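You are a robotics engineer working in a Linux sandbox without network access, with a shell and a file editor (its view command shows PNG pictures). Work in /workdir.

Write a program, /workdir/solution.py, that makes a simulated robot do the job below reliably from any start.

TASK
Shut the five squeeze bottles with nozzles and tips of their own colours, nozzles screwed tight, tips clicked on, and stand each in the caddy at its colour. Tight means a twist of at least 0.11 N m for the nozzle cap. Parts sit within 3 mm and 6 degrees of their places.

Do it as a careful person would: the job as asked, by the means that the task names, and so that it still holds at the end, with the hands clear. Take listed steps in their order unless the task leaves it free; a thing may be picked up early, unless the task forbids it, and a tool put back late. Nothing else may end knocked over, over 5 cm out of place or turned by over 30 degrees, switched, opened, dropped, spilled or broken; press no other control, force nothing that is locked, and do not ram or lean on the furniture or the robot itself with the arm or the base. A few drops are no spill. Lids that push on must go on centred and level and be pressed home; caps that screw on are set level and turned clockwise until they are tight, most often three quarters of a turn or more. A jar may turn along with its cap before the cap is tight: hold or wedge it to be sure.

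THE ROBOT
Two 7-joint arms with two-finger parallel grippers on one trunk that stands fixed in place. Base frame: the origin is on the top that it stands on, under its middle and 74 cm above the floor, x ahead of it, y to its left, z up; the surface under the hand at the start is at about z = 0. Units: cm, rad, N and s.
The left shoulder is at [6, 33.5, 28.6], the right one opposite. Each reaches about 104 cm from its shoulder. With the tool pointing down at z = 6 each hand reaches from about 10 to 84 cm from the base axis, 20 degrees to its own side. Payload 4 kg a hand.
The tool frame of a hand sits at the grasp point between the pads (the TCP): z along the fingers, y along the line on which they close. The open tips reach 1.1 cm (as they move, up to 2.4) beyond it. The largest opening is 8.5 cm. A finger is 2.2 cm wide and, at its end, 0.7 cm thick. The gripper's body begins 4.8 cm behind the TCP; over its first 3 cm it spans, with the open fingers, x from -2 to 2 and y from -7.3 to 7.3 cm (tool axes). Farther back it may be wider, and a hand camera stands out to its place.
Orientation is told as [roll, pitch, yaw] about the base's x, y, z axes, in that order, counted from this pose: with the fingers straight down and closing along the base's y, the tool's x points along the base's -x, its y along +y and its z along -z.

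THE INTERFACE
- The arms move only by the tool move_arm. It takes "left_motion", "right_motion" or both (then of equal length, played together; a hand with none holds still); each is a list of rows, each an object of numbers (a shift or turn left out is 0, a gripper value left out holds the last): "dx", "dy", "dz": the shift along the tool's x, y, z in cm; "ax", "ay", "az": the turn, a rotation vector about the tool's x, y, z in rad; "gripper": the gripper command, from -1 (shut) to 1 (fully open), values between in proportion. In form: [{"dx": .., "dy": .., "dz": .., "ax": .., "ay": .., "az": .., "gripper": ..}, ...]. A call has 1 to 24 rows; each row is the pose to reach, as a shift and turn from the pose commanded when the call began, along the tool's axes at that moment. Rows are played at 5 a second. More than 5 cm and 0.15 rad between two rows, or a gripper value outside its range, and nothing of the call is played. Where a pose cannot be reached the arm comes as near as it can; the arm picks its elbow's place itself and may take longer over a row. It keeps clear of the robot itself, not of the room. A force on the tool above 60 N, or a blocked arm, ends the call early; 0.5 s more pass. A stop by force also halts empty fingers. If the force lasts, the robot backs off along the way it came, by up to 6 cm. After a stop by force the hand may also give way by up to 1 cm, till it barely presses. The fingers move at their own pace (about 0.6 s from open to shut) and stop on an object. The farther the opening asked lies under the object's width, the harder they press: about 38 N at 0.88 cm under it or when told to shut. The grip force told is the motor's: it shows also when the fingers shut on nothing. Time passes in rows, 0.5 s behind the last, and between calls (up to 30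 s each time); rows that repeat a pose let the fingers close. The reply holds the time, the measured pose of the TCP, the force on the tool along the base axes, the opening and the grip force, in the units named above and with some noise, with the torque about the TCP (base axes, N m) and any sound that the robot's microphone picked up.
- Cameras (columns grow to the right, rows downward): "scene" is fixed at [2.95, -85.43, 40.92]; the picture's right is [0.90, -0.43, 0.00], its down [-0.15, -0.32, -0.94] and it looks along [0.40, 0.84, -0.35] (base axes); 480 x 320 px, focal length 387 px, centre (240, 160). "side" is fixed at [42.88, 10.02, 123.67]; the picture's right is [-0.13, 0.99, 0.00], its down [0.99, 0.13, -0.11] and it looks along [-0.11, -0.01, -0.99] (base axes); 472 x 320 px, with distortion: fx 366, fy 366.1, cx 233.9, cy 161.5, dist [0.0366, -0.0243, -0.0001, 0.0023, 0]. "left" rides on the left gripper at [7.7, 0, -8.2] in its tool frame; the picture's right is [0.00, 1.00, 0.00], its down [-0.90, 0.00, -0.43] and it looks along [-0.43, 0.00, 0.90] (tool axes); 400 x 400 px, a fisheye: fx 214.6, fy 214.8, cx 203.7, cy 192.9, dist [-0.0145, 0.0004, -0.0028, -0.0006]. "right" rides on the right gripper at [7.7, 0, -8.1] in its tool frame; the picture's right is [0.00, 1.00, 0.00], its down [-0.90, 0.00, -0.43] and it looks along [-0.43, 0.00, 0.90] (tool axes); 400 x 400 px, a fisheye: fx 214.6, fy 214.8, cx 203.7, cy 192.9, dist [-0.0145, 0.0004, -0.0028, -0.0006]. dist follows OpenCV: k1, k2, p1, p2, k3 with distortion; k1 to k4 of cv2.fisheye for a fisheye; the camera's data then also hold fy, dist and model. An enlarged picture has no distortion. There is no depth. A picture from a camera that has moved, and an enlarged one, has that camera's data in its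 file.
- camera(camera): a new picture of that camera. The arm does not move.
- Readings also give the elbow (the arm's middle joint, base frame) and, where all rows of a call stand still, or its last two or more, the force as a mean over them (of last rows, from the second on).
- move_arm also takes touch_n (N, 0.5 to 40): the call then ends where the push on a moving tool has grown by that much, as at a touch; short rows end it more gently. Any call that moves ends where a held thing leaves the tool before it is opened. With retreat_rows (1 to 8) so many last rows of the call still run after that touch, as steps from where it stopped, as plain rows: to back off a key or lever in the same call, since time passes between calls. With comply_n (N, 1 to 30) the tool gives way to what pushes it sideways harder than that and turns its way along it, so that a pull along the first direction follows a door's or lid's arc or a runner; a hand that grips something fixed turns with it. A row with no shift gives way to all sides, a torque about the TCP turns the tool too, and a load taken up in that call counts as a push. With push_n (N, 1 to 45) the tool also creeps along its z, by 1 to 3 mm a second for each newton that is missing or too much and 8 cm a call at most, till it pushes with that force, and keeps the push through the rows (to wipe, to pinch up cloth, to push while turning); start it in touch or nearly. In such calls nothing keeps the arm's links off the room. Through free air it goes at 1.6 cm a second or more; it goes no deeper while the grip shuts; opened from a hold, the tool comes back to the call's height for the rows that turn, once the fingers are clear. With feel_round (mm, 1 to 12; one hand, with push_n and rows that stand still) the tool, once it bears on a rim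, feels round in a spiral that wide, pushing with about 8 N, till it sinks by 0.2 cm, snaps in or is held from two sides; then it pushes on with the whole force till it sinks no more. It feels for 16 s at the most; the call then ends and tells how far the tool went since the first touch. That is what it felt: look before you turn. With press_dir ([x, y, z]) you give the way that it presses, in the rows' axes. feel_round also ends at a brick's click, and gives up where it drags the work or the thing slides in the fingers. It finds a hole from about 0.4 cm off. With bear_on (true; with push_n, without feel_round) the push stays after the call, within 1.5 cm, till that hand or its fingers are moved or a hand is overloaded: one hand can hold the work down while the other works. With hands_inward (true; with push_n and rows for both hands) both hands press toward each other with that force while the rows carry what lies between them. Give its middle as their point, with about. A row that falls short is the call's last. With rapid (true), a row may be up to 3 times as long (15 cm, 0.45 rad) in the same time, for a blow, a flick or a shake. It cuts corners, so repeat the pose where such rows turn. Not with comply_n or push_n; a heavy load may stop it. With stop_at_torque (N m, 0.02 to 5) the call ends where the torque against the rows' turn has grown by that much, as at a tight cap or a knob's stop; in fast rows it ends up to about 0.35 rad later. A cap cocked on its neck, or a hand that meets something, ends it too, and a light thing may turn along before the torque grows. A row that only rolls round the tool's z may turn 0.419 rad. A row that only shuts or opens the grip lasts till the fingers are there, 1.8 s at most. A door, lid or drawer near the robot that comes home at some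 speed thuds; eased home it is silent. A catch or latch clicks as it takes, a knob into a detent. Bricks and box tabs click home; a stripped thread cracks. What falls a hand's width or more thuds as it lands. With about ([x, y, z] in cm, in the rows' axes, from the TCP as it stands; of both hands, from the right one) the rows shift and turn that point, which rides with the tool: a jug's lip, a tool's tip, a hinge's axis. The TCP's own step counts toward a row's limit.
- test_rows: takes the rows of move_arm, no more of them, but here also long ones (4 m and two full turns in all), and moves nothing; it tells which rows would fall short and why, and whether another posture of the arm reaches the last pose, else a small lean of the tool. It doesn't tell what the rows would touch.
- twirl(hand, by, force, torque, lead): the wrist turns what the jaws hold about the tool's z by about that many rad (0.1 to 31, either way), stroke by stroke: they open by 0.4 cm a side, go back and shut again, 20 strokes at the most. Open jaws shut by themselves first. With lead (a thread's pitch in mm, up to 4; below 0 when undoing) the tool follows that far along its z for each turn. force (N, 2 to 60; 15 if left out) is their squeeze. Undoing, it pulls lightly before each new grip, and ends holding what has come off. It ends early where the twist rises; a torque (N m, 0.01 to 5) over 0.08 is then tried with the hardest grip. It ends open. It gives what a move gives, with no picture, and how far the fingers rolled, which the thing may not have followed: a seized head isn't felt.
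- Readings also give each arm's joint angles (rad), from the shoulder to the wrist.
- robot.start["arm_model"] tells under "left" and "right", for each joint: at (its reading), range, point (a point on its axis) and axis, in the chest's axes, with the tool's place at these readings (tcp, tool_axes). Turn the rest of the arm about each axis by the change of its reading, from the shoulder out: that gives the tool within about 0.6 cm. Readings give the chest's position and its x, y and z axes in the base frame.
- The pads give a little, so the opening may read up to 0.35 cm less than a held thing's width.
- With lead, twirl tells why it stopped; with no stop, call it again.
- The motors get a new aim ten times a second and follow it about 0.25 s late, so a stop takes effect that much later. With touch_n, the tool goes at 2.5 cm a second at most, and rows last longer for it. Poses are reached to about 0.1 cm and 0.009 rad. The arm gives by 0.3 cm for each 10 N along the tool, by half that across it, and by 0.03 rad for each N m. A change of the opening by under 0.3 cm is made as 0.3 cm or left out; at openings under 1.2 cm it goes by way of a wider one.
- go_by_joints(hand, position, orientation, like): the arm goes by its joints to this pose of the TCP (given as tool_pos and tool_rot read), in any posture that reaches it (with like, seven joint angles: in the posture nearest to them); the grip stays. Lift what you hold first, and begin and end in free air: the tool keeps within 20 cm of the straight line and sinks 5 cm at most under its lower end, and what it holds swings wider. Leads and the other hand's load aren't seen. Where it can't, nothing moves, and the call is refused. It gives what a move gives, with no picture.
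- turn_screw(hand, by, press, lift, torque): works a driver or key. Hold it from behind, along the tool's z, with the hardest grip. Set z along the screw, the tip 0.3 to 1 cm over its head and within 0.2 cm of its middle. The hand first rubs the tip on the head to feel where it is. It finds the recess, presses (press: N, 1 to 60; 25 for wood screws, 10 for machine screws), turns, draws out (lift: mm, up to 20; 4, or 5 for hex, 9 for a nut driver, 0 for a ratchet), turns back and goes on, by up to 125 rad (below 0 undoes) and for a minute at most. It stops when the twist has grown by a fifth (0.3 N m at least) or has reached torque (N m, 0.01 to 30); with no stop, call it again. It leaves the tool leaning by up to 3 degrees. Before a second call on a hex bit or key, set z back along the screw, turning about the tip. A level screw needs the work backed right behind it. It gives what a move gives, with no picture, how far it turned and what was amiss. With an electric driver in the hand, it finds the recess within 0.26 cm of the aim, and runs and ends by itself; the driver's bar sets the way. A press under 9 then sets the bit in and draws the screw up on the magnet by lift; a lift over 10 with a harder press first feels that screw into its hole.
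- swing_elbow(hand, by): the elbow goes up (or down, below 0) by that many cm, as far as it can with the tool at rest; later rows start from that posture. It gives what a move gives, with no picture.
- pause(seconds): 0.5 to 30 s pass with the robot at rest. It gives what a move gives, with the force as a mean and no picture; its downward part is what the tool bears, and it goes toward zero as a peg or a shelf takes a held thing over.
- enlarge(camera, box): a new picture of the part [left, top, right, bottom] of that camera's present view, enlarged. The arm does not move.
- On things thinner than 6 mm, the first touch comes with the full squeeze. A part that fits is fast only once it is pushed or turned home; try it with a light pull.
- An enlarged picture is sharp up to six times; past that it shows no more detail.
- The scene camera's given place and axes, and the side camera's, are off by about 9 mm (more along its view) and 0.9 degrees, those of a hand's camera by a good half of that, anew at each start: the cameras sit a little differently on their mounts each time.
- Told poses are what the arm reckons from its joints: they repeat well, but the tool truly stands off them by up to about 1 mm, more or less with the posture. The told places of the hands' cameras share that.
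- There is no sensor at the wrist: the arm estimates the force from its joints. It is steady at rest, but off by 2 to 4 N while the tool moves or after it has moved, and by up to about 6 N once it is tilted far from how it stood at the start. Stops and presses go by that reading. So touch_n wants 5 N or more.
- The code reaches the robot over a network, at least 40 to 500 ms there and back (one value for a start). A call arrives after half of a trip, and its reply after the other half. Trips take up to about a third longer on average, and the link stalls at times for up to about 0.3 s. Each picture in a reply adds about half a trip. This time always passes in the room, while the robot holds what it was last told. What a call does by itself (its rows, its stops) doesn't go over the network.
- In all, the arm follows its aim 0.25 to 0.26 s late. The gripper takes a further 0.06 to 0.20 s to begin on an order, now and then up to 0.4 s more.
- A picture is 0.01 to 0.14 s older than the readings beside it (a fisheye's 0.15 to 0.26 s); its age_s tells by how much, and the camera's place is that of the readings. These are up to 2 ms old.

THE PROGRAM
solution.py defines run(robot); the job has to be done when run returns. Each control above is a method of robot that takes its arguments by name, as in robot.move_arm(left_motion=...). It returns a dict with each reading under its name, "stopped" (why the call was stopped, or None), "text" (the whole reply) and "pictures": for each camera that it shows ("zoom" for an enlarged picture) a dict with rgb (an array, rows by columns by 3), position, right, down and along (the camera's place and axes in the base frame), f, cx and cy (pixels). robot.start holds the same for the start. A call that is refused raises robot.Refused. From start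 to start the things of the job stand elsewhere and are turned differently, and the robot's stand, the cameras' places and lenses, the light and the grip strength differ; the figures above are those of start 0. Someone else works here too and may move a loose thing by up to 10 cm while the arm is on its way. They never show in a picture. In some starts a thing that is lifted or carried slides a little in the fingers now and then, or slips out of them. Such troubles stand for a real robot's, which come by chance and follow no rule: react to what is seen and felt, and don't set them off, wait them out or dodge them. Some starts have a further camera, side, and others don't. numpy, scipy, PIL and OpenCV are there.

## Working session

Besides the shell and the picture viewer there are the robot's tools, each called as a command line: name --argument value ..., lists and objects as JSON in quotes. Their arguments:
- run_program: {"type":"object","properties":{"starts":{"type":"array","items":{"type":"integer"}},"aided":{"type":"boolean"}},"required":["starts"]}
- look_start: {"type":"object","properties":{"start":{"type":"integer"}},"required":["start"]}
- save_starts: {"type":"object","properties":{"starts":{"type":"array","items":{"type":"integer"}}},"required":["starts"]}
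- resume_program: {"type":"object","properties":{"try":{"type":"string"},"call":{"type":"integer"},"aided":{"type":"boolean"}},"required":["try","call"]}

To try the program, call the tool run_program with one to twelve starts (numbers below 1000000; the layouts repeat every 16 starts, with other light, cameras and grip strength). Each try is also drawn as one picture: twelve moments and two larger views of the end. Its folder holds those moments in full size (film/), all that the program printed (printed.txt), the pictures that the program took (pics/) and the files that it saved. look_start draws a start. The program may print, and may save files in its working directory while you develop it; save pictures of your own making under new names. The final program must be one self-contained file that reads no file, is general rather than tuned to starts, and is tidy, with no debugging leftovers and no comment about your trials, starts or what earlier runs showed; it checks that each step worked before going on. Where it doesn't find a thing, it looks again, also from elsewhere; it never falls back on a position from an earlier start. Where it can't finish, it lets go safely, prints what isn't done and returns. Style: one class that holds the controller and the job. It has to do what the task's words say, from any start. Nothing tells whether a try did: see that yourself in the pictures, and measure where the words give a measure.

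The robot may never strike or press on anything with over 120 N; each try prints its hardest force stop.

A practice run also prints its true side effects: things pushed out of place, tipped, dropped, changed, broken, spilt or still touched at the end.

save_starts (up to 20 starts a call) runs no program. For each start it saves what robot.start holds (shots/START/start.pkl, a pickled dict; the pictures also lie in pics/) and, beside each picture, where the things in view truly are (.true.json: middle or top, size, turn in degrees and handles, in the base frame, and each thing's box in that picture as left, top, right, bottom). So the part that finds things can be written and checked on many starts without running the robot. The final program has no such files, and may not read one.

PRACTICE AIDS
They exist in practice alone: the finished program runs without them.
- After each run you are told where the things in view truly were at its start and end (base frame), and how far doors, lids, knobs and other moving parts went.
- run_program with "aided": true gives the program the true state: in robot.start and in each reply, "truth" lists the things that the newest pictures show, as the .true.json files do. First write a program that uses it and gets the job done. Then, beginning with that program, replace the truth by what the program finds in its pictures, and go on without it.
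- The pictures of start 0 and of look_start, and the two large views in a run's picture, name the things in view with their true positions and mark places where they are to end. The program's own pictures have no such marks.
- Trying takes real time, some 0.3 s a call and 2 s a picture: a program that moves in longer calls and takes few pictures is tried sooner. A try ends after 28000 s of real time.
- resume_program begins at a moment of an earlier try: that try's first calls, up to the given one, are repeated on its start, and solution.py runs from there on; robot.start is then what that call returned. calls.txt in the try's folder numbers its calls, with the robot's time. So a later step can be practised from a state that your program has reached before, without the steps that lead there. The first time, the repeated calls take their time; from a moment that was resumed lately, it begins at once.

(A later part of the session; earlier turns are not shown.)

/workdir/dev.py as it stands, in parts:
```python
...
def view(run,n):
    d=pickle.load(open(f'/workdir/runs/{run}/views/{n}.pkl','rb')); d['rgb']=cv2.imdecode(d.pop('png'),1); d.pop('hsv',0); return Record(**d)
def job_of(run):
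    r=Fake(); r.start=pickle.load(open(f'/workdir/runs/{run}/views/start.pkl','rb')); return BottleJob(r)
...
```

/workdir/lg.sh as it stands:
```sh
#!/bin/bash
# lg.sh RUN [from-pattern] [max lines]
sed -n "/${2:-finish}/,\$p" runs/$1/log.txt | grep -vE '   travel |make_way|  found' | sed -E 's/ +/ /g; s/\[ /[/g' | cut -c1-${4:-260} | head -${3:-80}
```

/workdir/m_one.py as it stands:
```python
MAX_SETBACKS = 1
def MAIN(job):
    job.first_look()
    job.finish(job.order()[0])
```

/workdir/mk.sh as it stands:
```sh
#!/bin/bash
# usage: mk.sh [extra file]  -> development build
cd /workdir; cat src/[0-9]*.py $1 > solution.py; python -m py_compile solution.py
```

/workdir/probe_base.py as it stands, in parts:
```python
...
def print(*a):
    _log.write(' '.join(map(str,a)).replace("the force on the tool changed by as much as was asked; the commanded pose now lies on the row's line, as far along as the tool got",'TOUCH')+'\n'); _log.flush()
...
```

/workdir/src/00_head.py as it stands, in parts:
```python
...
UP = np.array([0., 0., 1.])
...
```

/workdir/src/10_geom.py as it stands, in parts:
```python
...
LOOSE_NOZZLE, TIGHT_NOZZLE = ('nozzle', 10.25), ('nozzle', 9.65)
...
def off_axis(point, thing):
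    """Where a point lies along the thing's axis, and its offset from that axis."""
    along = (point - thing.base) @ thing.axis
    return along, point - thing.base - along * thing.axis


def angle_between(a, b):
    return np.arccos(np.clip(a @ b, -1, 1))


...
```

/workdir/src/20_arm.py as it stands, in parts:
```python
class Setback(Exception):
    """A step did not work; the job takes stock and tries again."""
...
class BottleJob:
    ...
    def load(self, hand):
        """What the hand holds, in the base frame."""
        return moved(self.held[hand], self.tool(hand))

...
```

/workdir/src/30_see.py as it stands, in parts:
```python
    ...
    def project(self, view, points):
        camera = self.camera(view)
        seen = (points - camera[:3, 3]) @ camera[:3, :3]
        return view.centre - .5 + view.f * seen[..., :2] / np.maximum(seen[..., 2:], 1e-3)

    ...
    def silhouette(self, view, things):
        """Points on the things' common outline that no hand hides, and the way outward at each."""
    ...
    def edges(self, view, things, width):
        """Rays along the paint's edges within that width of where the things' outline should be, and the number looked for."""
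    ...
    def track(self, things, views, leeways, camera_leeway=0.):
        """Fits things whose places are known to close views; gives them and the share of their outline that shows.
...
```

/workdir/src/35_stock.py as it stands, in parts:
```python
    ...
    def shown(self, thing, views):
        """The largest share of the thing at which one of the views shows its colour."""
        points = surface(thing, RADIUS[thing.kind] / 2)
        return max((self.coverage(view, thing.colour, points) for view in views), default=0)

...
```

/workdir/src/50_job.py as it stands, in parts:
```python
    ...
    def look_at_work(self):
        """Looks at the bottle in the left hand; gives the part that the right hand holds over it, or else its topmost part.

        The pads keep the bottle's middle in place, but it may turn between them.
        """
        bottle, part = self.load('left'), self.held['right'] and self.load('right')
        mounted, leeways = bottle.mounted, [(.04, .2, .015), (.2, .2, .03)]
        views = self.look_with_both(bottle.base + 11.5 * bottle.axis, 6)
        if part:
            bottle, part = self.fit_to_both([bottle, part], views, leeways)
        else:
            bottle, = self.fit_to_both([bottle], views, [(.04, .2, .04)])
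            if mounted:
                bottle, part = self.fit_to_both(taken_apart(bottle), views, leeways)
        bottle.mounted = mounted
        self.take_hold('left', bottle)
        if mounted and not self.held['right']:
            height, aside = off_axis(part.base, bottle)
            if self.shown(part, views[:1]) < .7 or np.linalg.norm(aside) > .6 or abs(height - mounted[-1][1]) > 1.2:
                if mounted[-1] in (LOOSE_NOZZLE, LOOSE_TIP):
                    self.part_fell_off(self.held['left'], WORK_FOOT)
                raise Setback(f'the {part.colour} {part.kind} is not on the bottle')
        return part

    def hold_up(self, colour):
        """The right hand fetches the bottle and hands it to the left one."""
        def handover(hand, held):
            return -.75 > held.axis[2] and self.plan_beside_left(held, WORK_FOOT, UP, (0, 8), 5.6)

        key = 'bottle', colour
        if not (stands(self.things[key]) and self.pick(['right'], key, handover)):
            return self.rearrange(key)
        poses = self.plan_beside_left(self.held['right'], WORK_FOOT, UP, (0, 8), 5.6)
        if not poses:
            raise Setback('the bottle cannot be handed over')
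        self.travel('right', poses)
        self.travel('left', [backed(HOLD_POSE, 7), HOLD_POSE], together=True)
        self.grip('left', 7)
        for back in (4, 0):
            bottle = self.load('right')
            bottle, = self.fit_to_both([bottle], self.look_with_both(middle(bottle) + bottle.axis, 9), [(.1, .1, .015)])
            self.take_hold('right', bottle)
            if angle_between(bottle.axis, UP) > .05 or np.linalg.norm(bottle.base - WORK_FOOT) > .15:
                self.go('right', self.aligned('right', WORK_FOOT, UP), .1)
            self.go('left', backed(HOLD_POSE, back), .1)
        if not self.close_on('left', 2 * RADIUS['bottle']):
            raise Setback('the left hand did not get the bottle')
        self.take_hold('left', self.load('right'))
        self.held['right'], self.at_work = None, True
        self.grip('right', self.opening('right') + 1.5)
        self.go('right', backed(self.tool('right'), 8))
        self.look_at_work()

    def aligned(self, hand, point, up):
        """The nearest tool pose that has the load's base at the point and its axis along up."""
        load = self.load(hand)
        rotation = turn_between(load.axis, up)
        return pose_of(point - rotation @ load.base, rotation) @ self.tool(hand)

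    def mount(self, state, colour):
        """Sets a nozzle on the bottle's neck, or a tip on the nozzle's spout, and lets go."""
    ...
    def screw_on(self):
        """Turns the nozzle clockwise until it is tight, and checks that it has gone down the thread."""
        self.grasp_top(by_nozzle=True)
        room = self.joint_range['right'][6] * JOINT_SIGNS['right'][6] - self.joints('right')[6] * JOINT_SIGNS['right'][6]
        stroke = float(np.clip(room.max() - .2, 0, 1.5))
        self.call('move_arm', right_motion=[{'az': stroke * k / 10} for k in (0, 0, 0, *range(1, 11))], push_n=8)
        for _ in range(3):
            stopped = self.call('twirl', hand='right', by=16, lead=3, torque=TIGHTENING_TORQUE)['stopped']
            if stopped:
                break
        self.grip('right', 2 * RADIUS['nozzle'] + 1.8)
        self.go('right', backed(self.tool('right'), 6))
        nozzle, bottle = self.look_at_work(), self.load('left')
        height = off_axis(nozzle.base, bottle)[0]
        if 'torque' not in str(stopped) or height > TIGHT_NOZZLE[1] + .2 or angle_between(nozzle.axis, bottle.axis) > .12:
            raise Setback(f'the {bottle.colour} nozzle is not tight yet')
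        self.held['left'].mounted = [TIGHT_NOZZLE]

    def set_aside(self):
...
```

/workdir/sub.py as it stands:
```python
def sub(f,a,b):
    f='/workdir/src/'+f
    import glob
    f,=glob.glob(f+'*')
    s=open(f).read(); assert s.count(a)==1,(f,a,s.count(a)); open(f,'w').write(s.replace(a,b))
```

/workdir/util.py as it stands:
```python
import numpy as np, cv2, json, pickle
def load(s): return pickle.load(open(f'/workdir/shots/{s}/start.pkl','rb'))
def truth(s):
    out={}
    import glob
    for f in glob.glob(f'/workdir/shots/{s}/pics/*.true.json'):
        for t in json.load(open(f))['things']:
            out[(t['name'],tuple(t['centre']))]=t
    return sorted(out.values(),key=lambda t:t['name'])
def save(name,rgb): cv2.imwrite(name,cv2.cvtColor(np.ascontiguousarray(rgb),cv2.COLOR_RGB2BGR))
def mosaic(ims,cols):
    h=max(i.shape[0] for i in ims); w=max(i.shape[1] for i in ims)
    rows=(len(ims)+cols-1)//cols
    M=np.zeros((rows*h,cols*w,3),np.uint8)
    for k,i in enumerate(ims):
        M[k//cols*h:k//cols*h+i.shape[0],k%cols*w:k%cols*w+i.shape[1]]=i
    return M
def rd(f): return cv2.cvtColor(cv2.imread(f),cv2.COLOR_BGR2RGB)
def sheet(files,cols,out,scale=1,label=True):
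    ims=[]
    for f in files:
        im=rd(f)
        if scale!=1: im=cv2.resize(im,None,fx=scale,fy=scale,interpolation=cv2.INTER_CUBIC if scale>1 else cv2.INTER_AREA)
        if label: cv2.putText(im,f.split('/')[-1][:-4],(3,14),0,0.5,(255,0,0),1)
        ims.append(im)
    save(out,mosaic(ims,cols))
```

View /workdir/v/a.png

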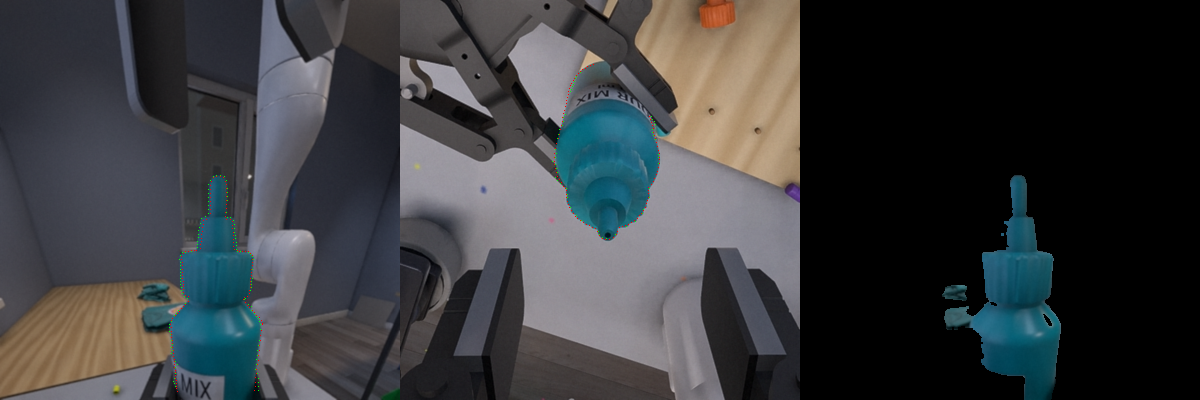

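```bash
cd /workdir && python - <<'E'
from sub import sub
sub('50','self.shown(part, views[:1]) < .7','self.shown(part, views[:1]) < .52')
sub('50','''        nozzle, bottle = self.look_at_work(), self.load('left')
        height = off_axis(nozzle.base, bottle)[0]
        if 'torque' not in str(stopped) or height > TIGHT_NOZZLE[1] + .2 or angle_between(nozzle.axis, bottle.axis) > .12:
            raise Setback(f'the {bottle.colour} nozzle is not tight yet')
        self.held['left'].mounted = [TIGHT_NOZZLE]
''','''        self.look_at_work()
        if 'torque' in str(stopped):
            self.held['left'].mounted = [TIGHT_NOZZLE]
            nozzle, bottle = self.look_at_work(), self.load('left')
            if off_axis(nozzle.base, bottle)[0] < TIGHT_NOZZLE[1] + .2 and angle_between(nozzle.axis, bottle.axis) < .08:
                return
            self.held['left'].mounted = [LOOSE_NOZZLE]
        raise Setback('the nozzle is not tight yet')
''')
E
./mk.sh m_one.py
```

```text
(no output)
```

run_program --starts '[2,8,5,0]' --aided true

```text
start 2: the program ran to its end; ended at 452 s after 279 calls; force stops 0; side effects: none; picture: runs/022_start2/film.png
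truly, at the start (base frame, cm): bottle caddy middle [35.8, 9.0, 2.1], turned -90.0 degrees; squeeze bottle middle [39.3, 43.5, 6.4], turned -67.0 degrees; squeeze bottle middle [28.4, 60.3, 5.5], turned 160.0 degrees; squeeze bottle middle [37.7, 34.4, 6.4], turned -8.0 degrees; squeeze bottle middle [28.1, 27.5, 6.4], turned 95.0 degrees; squeeze bottle middle [18.1, 32.9, 5.5], turned -102.0 degrees; nozzle cap middle [52.2, -17.1, 1.4], turned -136.0 degrees; tip cap middle [27.8, 11.0, 0.7], turned 30.0 degrees; nozzle cap middle [46.8, -24.9, 2.3], turned -113.0 degrees; tip cap middle [38.7, -44.0, 0.7], turned -97.0 degrees; nozzle cap middle [37.3, -17.2, 2.3], turned 37.0 degrees; tip cap middle [17.7, -12.5, 0.7], turned 48.0 degrees; nozzle cap middle [43.5, 3.1, 1.4], turned 161.0 degrees; tip cap middle [25.3, -18.2, 1.6], turned 40.0 degrees; nozzle cap middle [47.4, -31.7, 2.3], turned 19.0 degrees; tip cap middle [24.1, -33.8, 1.6], turned 79.0 degrees
truly, at the end (base frame, cm): bottle caddy middle [35.8, 9.0, 2.1], turned -90.0 degrees; squeeze bottle middle [39.3, 43.5, 6.4], turned -67.0 degrees; squeeze bottle middle [28.4, 60.3, 5.5], turned 160.0 degrees; squeeze bottle middle [37.7, 34.4, 6.4], turned -8.0 degrees; squeeze bottle middle [25.9, -3.0, 5.5], turned 99.0 degrees; squeeze bottle middle [18.1, 32.9, 5.5], turned -102.0 degrees; nozzle cap middle [52.2, -17.1, 1.4], turned -136.0 degrees; tip cap middle [27.8, 11.0, 0.7], turned 30.0 degrees; nozzle cap middle [46.5, -24.7, 2.3], turned 160.0 degrees; tip cap middle [38.7, -44.0, 0.7], turned -97.0 degrees; nozzle cap middle [37.1, -16.9, 2.3], turned 125.0 degrees; tip cap middle [17.7, -12.5, 0.7], turned 48.0 degrees; nozzle cap middle [25.9, -3.0, 11.7], turned -41.0 degrees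; tip cap middle [25.9, -3.0, 13.4], turned -45.0 degrees; nozzle cap middle [47.3, -31.3, 2.3], turned 107.0 degrees; tip cap middle [24.4, -33.8, 1.5], turned -11.0 degrees
EXC TypeError('slice indices must be integers or None or have an __index__ method')
clock 452 calls 279 cpu 39

start 8: the program ran to its end; ended at 449 s after 276 calls; force stops 0; side effects: none; picture: runs/022_start8/film.png
truly, at the start (base frame, cm): bottle caddy middle [37.7, -11.1, 2.1], turned 89.0 degrees; squeeze bottle middle [39.8, 24.3, 6.4], turned -70.0 degrees; squeeze bottle middle [14.4, 28.5, 5.5], turned 172.0 degrees; squeeze bottle middle [40.2, 17.1, 6.4], turned 31.0 degrees; squeeze bottle middle [33.8, 13.9, 6.4], turned 84.0 degrees; squeeze bottle middle [27.0, 18.8, 6.4], turned 172.0 degrees; nozzle cap middle [52.4, -38.6, 1.4], turned 82.0 degrees; tip cap middle [16.3, -49.9, 0.7], turned 54.0 degrees; nozzle cap middle [21.4, -37.4, 1.4], turned 51.0 degrees; tip cap middle [37.8, -65.7, 0.7], turned -146.0 degrees; nozzle cap middle [34.9, -45.9, 2.3], turned 61.0 degrees; tip cap middle [30.0, -25.2, 0.7], turned -147.0 degrees; nozzle cap middle [42.3, -42.8, 2.3], turned -176.0 degrees; tip cap middle [47.6, -23.4, 0.7], turned -27.0 degrees; nozzle cap middle [28.7, -63.4, 1.1], turned 98.0 degrees; tip cap middle [26.4, -49.9, 1.6], turned -22.0 degrees
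truly, at the end (base frame, cm): bottle caddy middle [37.7, -11.1, 2.1], turned 89.0 degrees; squeeze bottle middle [39.8, 24.3, 6.4], turned -70.0 degrees; squeeze bottle middle [14.4, 28.5, 5.5], turned 172.0 degrees; squeeze bottle middle [40.2, 17.1, 6.4], turned 31.0 degrees; squeeze bottle middle [27.0, -3.9, 5.5], turned 89.0 degrees; squeeze bottle middle [27.0, 18.8, 6.4], turned 172.0 degrees; nozzle cap middle [52.4, -38.6, 1.4], turned 82.0 degrees; tip cap middle [16.3, -49.9, 0.7], turned 54.0 degrees; nozzle cap middle [21.4, -37.4, 1.4], turned 51.0 degrees; tip cap middle [37.8, -65.7, 0.7], turned -146.0 degrees; nozzle cap middle [34.6, -45.7, 2.3], turned 150.0 degrees; tip cap middle [30.0, -25.2, 0.7], turned -147.0 degrees; nozzle cap middle [27.0, -3.9, 11.7], turned -38.0 degrees; tip cap middle [27.0, -3.9, 13.4], turned -37.0 degrees; nozzle cap middle [28.7, -63.4, 1.1], turned 98.0 degrees; tip cap middle [26.3, -50.2, 1.5], turned -112.0 degrees
EXC TypeError('slice indices must be integers or None or have an __index__ method')
clock 449 calls 276 cpu 39

start 5: the program ran to its end; ended at 559 s after 355 calls; force stops 0; side effects: none; picture: runs/022_start5/film.png
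truly, at the start (base frame, cm): bottle caddy middle [26.6, -5.1, 2.1], turned 5.0 degrees; squeeze bottle middle [33.2, 30.2, 6.4], turned -76.0 degrees; squeeze bottle middle [18.7, 34.3, 6.4], turned 112.0 degrees; squeeze bottle middle [31.9, 22.7, 6.4], turned -101.0 degrees; squeeze bottle middle [30.6, 7.1, 5.5], turned -56.0 degrees; squeeze bottle middle [22.8, 27.0, 6.4], turned -111.0 degrees; nozzle cap middle [28.6, -15.9, 1.4], turned -153.0 degrees; tip cap middle [14.2, -14.2, 0.7], turned 72.0 degrees; nozzle cap middle [41.6, -39.5, 2.3], turned -22.0 degrees; tip cap middle [41.3, -34.0, 1.6], turned 18.0 degrees; nozzle cap middle [28.1, -40.3, 2.3], turned 104.0 degrees; tip cap middle [18.7, -43.9, 1.6], turned 90.0 degrees; nozzle cap middle [36.2, -30.8, 2.3], turned -36.0 degrees; tip cap middle [19.6, -33.7, 1.6], turned 96.0 degrees; nozzle cap middle [38.8, -52.6, 1.4], turned -160.0 degrees; tip cap middle [26.6, -45.5, 1.6], turned -23.0 degrees
truly, at the end (base frame, cm): bottle caddy middle [22.0, 3.6, 2.1], turned 4.0 degrees; squeeze bottle middle [33.2, 30.2, 6.4], turned -76.0 degrees; squeeze bottle middle [18.7, 34.3, 6.4], turned 112.0 degrees; squeeze bottle middle [31.9, 22.7, 6.4], turned -101.0 degrees; squeeze bottle middle [27.5, 5.0, 6.5], turned 21.0 degrees; squeeze bottle middle [22.8, 27.0, 6.4], turned -111.0 degrees; nozzle cap middle [28.6, -15.9, 1.4], turned -153.0 degrees; tip cap middle [14.2, -14.2, 0.7], turned 72.0 degrees; nozzle cap middle [41.5, -39.8, 2.3], turned -109.0 degrees; tip cap middle [41.2, -33.7, 1.5], turned 107.0 degrees; nozzle cap middle [27.7, -40.3, 2.3], turned -173.0 degrees; tip cap middle [18.4, -43.9, 1.5], turned 178.0 degrees; nozzle cap middle [27.5, 5.0, 12.7], turned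 -4.0 degrees; tip cap middle [27.5, 5.0, 14.4], turned -39.0 degrees; nozzle cap middle [38.8, -52.6, 1.4], turned -160.0 degrees; tip cap middle [26.5, -45.8, 1.5], turned -112.0 degrees
EXC TypeError('slice indices must be integers or None or have an __index__ method')
clock 559 calls 355 cpu 47

start 0: the program ran to its end; ended at 404 s after 225 calls; force stops 0; side effects: none; picture: runs/022_start0/film.png
truly, at the start (base frame, cm): bottle caddy middle [37.5, 9.9, 2.1], turned -85.0 degrees; squeeze bottle middle [40.8, 45.3, 6.4], turned 97.0 degrees; squeeze bottle middle [19.3, 63.0, 2.1], turned 59.0 degrees; squeeze bottle middle [40.6, 37.6, 6.4], turned 74.0 degrees; squeeze bottle middle [18.9, 24.1, 5.5], turned 79.0 degrees; squeeze bottle middle [29.8, 40.0, 6.4], turned -105.0 degrees; nozzle cap middle [45.6, -21.9, 2.3], turned 100.0 degrees; tip cap middle [42.0, -6.7, 0.6], turned 109.0 degrees; nozzle cap middle [35.1, -41.2, 1.4], turned -33.0 degrees; tip cap middle [46.5, 0.3, 0.7], turned -171.0 degrees; nozzle cap middle [39.8, -15.9, 2.3], turned 134.0 degrees; tip cap middle [25.8, -41.2, 0.7], turned -6.0 degrees; nozzle cap middle [43.5, -38.1, 1.4], turned -82.0 degrees; tip cap middle [56.4, -15.7, 0.7], turned -36.0 degrees; nozzle cap middle [27.9, 4.2, 1.4], turned -110.0 degrees; tip cap middle [56.0, -24.0, 0.7], turned 5.0 degrees
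truly, at the end (base frame, cm): bottle caddy middle [37.5, 9.9, 2.1], turned -85.0 degrees; squeeze bottle middle [40.8, 45.3, 6.4], turned 97.0 degrees; squeeze bottle middle [19.3, 63.0, 2.1], turned 59.0 degrees; squeeze bottle middle [40.6, 37.6, 6.4], turned 74.0 degrees; squeeze bottle middle [23.9, -2.8, 5.5], turned 120.0 degrees; squeeze bottle middle [29.8, 40.0, 6.4], turned -105.0 degrees; nozzle cap middle [45.6, -21.9, 2.3], turned 100.0 degrees; tip cap middle [42.0, -6.7, 0.6], turned 109.0 degrees; nozzle cap middle [35.1, -41.2, 1.4], turned -33.0 degrees; tip cap middle [46.5, 0.3, 0.7], turned -171.0 degrees; nozzle cap middle [39.8, -15.9, 2.3], turned 134.0 degrees; tip cap middle [25.8, -41.2, 0.7], turned -6.0 degrees; nozzle cap middle [23.9, -2.8, 11.7], turned -4.0 degrees; tip cap middle [56.4, -15.7, 0.7], turned -36.0 degrees; nozzle cap middle [27.9, 4.2, 1.4], turned -110.0 degrees; tip cap middle [56.0, -24.0, 0.7], turned 5.0 degrees
teal: the teal tip cannot be grasped
clock 404 calls 225 cpu 33
```

```bash
cd /workdir; ./lg.sh 022_start5 ' mount' 110 230 | grep -vE 'File|fit v|\^\^|choose_grasp|examine|close_on'; grep -B3 TypeError runs/022_start2/log.txt
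```

```text
197s #140 mount [nozzle, 10.25], teal
215s #151 feel -> 0.10
242s #165 fit_to_both -> [b:teal [31.04 -10.07 19.92] [-0. 0.02 1. ] err [-0.07 0.04 0.12] tilt 0, n:teal [31.06 -9.71 32.41] [0.01 0.03 1. ] err [-0.02 0.05 0.01] tilt 2]
246s #170 fit_to_both -> [b:teal [31.04 -10.06 19.94] [-0. 0.02 1. ] err [-0.07 0.05 0.14] tilt 0, n:teal [30.97 -9.81 31.52] [0.01 0.01 1. ] err [-0.01 0.11 0.02] tilt 1]
246s #170 feel -> 0.10
254s #173 screw_on 
264s #182 fit_to_both -> [b:teal [31. -10.06 19.77] [-0. 0.01 1. ] [10.25] err [-0. -0. -0.03] tilt 0]
264s #182 fit_to_both -> [b:teal [31. -10.07 19.8 ] [-0. 0.01 1. ] err [-0.01 0. -0. ] tilt 0, n:teal [30.96 -9.94 29.96] [0.01 0.01 1. ] err [-0.03 0.07 -0.14] tilt 0]
266s #183 feel -> 0.04
274s #186 ** move_arm 8 None None [31.0, -9.88, 31.89] [-1.1, -2.8, 8.7] [0.02, 0.12, 0.05]
338s #187 ** twirl None the twist at the wrist rose to the torque asked for 10.996 [30.94, -9.9, 31.51] [0.4, 2.5, -0.1] [-0.38, 0.07, -0.02]
343s #193 fit_to_both -> [b:teal [30.95 -10.27 19.16] [0.01 0.04 1. ] [10.25] err [-0. -0.07 -0.64] tilt 1]
343s #193 fit_to_both -> [b:teal [30.99 -10.26 19.55] [-0. 0.04 1. ] err [-0.01 -0.06 -0.26] tilt 1, n:teal [30.97 -9.96 29.29] [0.01 0.02 1. ] err [-0.01 -0.02 -0.21] tilt 1]
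347s #197 fit_to_both -> [b:teal [30.99 -10.2 19.64] [0. 0.03 1. ] [9.65] err [-0.01 -0.05 -0.16] tilt 1]
347s #197 fit_to_both -> [b:teal [31.02 -10.2 19.67] [-0.01 0.03 1. ] err [-0.01 -0.04 -0.13] tilt 1, n:teal [30.96 -9.97 29.29] [0.01 0.02 1. ] err [-0.02 -0.03 -0.21] tilt 1]
347s #197 mount [tip, 12.55], teal
347s #197 rearrange [tip, teal]
372s #209 feel -> 0.07
379s #214 put_down right, False
388s #220 feel -> 0.06
390s #221 feel -> 0.10
392s #222 release right, 9
395s #224 mount [tip, 12.55], teal
409s #234 feel -> 0.07
434s #249 fit_to_both -> [b:teal [31.01 -9.99 19.86] [0.01 0.01 1. ] [9.65] err [-0.06 0.09 -0.04] tilt 1, t:teal [30.51 -9.18 34.45] [0.06 -0.02 1. ] err [-0.12 0.2 -0.1 ] tilt 5]
439s #255 fit_to_both -> [b:teal [31.01 -9.99 19.84] [0.01 0.01 1. ] [9.65] err [-0.06 0.09 -0.06] tilt 1, t:teal [30.98 -9.68 34.01] [0.01 0.01 1. ] err [-0.21 0.23 -0.14] tilt 1]
445s #262 fit_to_both -> [b:teal [31.02 -9.98 19.84] [0. 0.02 1. ] [9.65] err [-0.06 0.1 -0.06] tilt 1, t:teal [31.22 -9.86 34.06] [0.01 0.02 1. ] err [-0.08 0.26 -0.09] tilt 1]
450s #267 fit_to_both -> [b:teal [31.02 -9.97 19.83] [0.01 0.01 1. ] [9.65] err [-0.05 0.11 -0.07] tilt 1, t:teal [30.93 -9.73 34. ] [0.01 0.02 1. ] err [-0.17 0.29 -0.15] tilt 1]
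452s #268 feel -> 1.09
458s #274 fit_to_both -> [b:teal [31.03 -9.95 19.69] [0. 0.02 1. ] [9.65] err [-0.06 0.14 -0.01] tilt 1, t:teal [31.2 -9.76 34.79] [-0. 0.01 1. ] err [-0.1 0.25 -0.16] tilt 1]
466s #282 fit_to_both -> [b:teal [31.04 -9.93 19.66] [0. 0.01 1. ] [9.65] err [-0.05 0.15 -0.04] tilt 1, t:teal [30.99 -9.65 33.8 ] [0. 0.02 1. ] err [-0.2 0.27 -0.15] tilt 1]
472s #290 fit_to_both -> [b:teal [31.03 -9.93 19.68] [0. 0.02 1. ] [9.65] err [-0.06 0.16 -0.02] tilt 1, t:teal [31.19 -9.73 33.93] [0. 0.01 1. ] err [-0.11 0.18 -0.12] tilt 1]
478s #296 fit_to_both -> [b:teal [31.03 -9.91 19.65] [0. 0.01 1. ] [9.65] err [-0.05 0.16 -0.05] tilt 1, t:teal [30.95 -9.62 33.83] [0.01 0.02 1. ] err [-0.14 0.3 -0.22] tilt 1]
482s #300 feel -> 1.14
489s #306 fit_to_both -> [b:teal [31.04 -9.87 19.52] [0. 0.01 1. ] [9.65] err [-0.05 0.1 0.02] tilt 1, t:teal [31.21 -9.79 34.55] [-0.01 0.02 1. ] err [-0.09 0.23 -0.1 ] tilt 1]
496s #314 fit_to_both -> [b:teal [31.03 -9.86 19.53] [0. 0.01 1. ] [9.65] err [-0.05 0.11 0.03] tilt 1, t:teal [31.12 -9.7 33.78] [0.01 0.01 1. ] err [-0.07 0.21 -0.07] tilt 1]
496s #314 feel -> 0.10
504s #317 set_aside 
515s #326 fit_to_both -> [b:teal [31.03 -9.85 19.57] [0.01 0.01 1. ] [9.65, 12.55] err [-0.03 0.08 0.07] tilt 1]
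515s #326 fit_to_both -> [b:teal [31.03 -9.88 19.58] [0.01 0.01 1. ] [9.65] err [-0.02 0.07 0.08] tilt 1, t:teal [31.13 -9.8 32.09] [0.01 0.01 1. ] err [0.03 0.1 -0.06] tilt 1]
517s #327 feel -> 0.07
524s #331 put_down right
534s #338 feel -> 0.32
537s #339 feel -> 2.30
538s #340 release right, 9
541s #342 press_tip teal
552s #351 feel -> 1.70
557s #353 ** move_arm 14 snap None [28.34, 5.46, 17.68] [-0.8, -2.4, 13.7] [0.07, 0.27, 0.0]
559s #355 stand_in_caddy teal
Traceback (most recent call last):
  File "solution.py", line 1686, in plan_standing
    for reach in self.postures(hand, poses)[1][:room[0]]:
                 ~~~~~~~~~~~~~~~~~~~~~~~~~~~~~^^^^^^^^^^
TypeError: slice indices must be integers or None or have an __index__ method
```

```bash
cd /workdir && export OMP_NUM_THREADS=1 OPENBLAS_NUM_THREADS=1 && cat > t27.py <<'E'
from dev import *
import os
run=sys.argv[1]; last={}
for n in range(1,400):
    if not os.path.exists(f'runs/{run}/views/{n}.pkl'): break
    d=pickle.load(open(f'runs/{run}/views/{n}.pkl','rb'))
    for u in d['truth']:
        if u['name']==sys.argv[2] and u['centre']!=last.get(0): last[0]=u['centre']; print(n,u['centre'],u['yaw'])
E
python t27.py 022_start5 'bottle caddy'; grep -n 'fit v' runs/022_start5/log.txt | sed -n '12,30p' | cut -c1-150; grep -E 'travel|make_way' runs/022_start5/log.txt | sed -n '22,40p' | cut -c1-130
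```

```text
1 [26.6, -5.1, 2.1] 5.0
42 [22.1, 3.3, 2.1] 3.0
67 [22.0, 3.6, 2.1] 4.0
88:      fit v36 share 0.70 b moved [-0.    0.01  0.09] 0.6deg
90:      fit v36 share 0.74 b moved [0.01 0.01 0.03] 0.4deg n moved [-0.02 -0.04  0.  ] 0.6deg
104:      fit v39 share 0.85 t moved [ 0.1  -0.03  0.  ] 0.7deg
107:      fit v40 share 0.86 t moved [0.08 0.01 0.  ] 0.5deg
120:      fit v43 share 0.89 t moved [-0.04  0.3   0.23] 6.5deg
123:      fit v45 share 0.68 b moved [-0.05  0.14  0.14] 1.1deg t moved [-0.31  0.42 -0.37] 4.9deg
125:      fit v47 share 0.67 b moved [-0.   -0.   -0.02] 0.1deg t moved [-0.08  0.05 -0.07] 0.2deg
127:      fit v49 share 0.67 b moved [-0.    0.01  0.01] 0.1deg t moved [ 0.1  -0.03  0.05] 0.2deg
129:      fit v51 share 0.71 b moved [ 0.01  0.01 -0.02] 0.1deg t moved [-0.09  0.05 -0.05] 0.1deg
132:      fit v53 share 0.65 b moved [-0.    0.01  0.05] 0.2deg t moved [ 0.06 -0.04  0.06] 0.2deg
134:      fit v55 share 0.65 b moved [ 0.01  0.01 -0.03] 0.2deg t moved [-0.1   0.13 -0.04] 0.1deg
136:      fit v57 share 0.67 b moved [-0.01  0.01  0.02] 0.1deg t moved [ 0.11 -0.04  0.07] 0.1deg
138:      fit v59 share 0.68 b moved [ 0.01  0.01 -0.03] 0.2deg t moved [-0.13  0.09 -0.07] 0.2deg
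141:      fit v61 share 0.67 b moved [0.   0.01 0.02] 0.1deg t moved [ 0.09 -0.09  0.02] 0.3deg
143:      fit v63 share 0.69 b moved [-0.    0.01  0.02] 0.0deg t moved [-0.   -0.01  0.04] 0.1deg
148:      fit v65 share 0.77 b moved [ 0.01 -0.02  0.02] 0.5deg
150:      fit v65 share 0.82 b moved [ 0.01 -0.01  0.01] 0.2deg t moved [ 0.01 -0.02 -0.03] 0.1deg
158:      fit v66 share 0.72 b moved [ 0.05 -0.08  0.04] 1.6deg
197s #140   travel right, [<[ 38.24 -32.04  15.25] x[-0.81  0.52  0.26] z[-0.22  0.14 -0.97]>, <[ 3
197s #140    make_way left, array
197s #140     travel left, [<[34. 36. 30.] x[-0. -0.  1.] z[-0.42 -0.91 -0.  ]>]
222s #156   travel right, [<[ 31.9  -10.61  42.55] x[ 0.15 -0.22 -0.96] z[-0.59  0.76 -0.27]>, <[ 3
234s #158   travel left, [<[31.21 -9.55 24.8 ] x[-0. -0.  1.] z[-0.42 -0.91 -0.  ]>]
254s #173   travel right, [<[30.98 -9.67 43.3 ] x[ 0.91 -0.42  0.01] z[ 0.   -0.02 -1.  ]>, <[30.99
347s #197    travel right, [<[ 20.28 -42.85  12.06] x[-0.05  0.71  0.71] z[-0.05  0.71 -0.71]>, <[ 1
347s #197     make_way left, array
347s #197      travel left, [<[34. 36. 30.] x[-0. -0.  1.] z[-0.42 -0.91 -0.  ]>]
379s #214     travel right, [<[ 36.26 -14.62   6.69] x[-0.27  0.66  0.7 ] z[-0.27  0.64 -0.72]>, <[ 3
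386s #219     travel right, [<[ 36.25 -14.6    6.69] x[-0.28  0.67  0.69] z[-0.26  0.64 -0.72]>, <[ 3
395s #224   travel right, [<[ 35.97 -13.89  14.6 ] x[-0.38  0.93  0.  ] z[ 0. -0. -1.]>, <[ 35.97 -
416s #239   travel right, [<[ 32.   -10.76  43.93] x[ 0.07 -0.05  1.  ] z[-0.66  0.74  0.09]>, <[ 3
425s #242   travel left, [<[31.21 -9.55 24.8 ] x[-0. -0.  1.] z[-0.42 -0.91 -0.  ]>]
504s #317   travel right, [<[31.13 -9.56 42.89] x[-0.89  0.46 -0.  ] z[-0.   -0.01 -1.  ]>, <[31.11
524s #331    travel right, [<[26.97  4.93 16.34] x[-0.92 -0.38 -0.  ] z[ 0.  0. -1.]>, <[26.97  4.93
524s #331     make_way left, array
524s #331      travel left, [<[34. 36. 30.] x[-0. -0.  1.] z[-0.42 -0.91 -0.  ]>]
533s #337    travel right, [<[27.12  5.05 16.31] x[-0.92 -0.38  0.03] z[-0.02 -0.01 -1.  ]>, <[27.12
```

View /workdir/runs/022_start5/film.png

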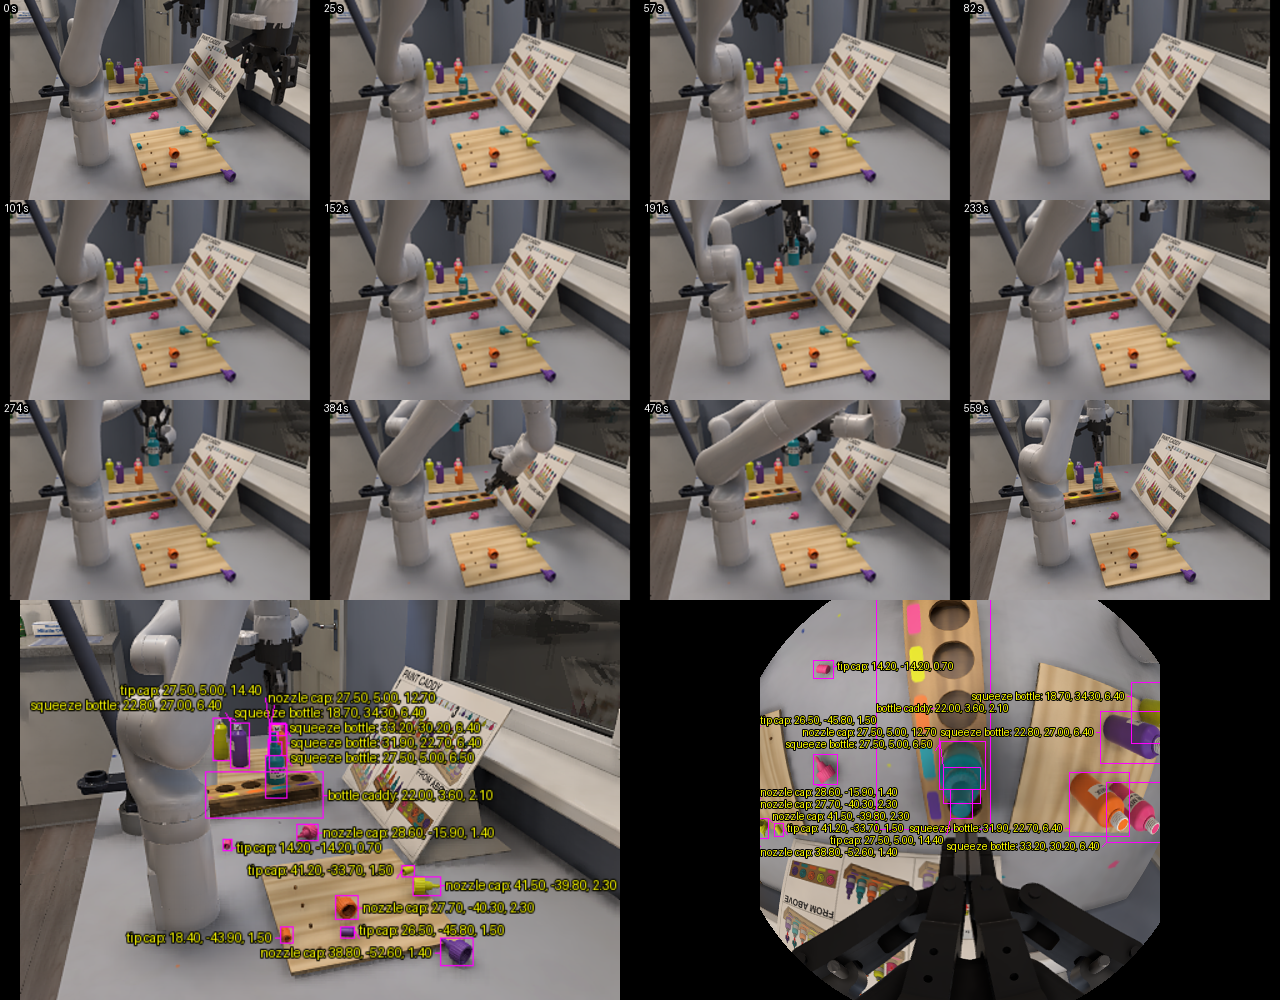

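```bash
cd /workdir && export OMP_NUM_THREADS=1 OPENBLAS_NUM_THREADS=1 && cat > t25.py <<'E'
from dev import *
run=sys.argv[1]; j=job_of(run); ims=[]
_fit=j.fit
for n in map(int,sys.argv[2:]):
  V=[view(run,k) for k in (n,n+1)]; j.lens_error=V[0].lens
  th=[V[0].held['left'],V[0].held['right']]
  f,sh=j.track(th,V,[(.04,.2,.015),(.2,.2,.03)],.12)
  print(V[1].hands[1][0][:3,3],[ (u['name'][:3],u['centre']) for u in V[1].truth if np.linalg.norm(np.subtract(u['centre'],[31,-10,30]))<8], f[1].base+.95*f[1].axis, f[0].base+11.65*f[0].axis)
  for v in V:
    c=j.project(v,(f[1].base-.5*UP)[None])[0]; c=np.clip(c,100,300).astype(int)-100
    im=cv2.resize(v.rgb[c[1]:c[1]+200,c[0]:c[0]+200],(400,400),interpolation=cv2.INTER_CUBIC)
    L,_=j.edges(v,f,.25)
    for P,col in ((L[:,:3]+10*L[:,3:6],(0,255,0)),(j.silhouette(v,f)[0],(255,0,0))):
        for p in ((j.project(v,P)+.5-c)*2).astype(int): cv2.circle(im,tuple(map(int,p)),1,col,-1)
    ims.append(im)
save('v/a.png',mosaic(ims,4))
E
python t25.py 022_start5 46 48 50 62
```

```text
[ 32.51 -11.43  35.35] [('squ', [31.1, -10.0, 25.4]), ('noz', [31.1, -9.9, 31.6]), ('tip', [31.2, -9.9, 35.1])] [30.99 -9.67 34.95] [31.08 -9.82 31.49]
[ 32.62 -11.55  35.37] [('squ', [31.1, -10.0, 25.4]), ('noz', [31.1, -9.9, 31.6]), ('tip', [31.3, -10.1, 35.1])] [31.21 -9.82 34.99] [31.07 -9.8  31.48]
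[ 32.43 -11.47  35.36] [('squ', [31.1, -10.0, 25.4]), ('noz', [31.1, -9.9, 31.6]), ('tip', [31.1, -10.0, 35.1])] [30.94 -9.72 34.95] [31.09 -9.8  31.47]
[ 32.51 -11.39  35.03] [('squ', [31.1, -9.9, 25.0]), ('noz', [31.1, -9.9, 31.2]), ('tip', [31.2, -9.9, 34.8])] [31.12 -9.66 34.72] [31.07 -9.71 31.16]
```

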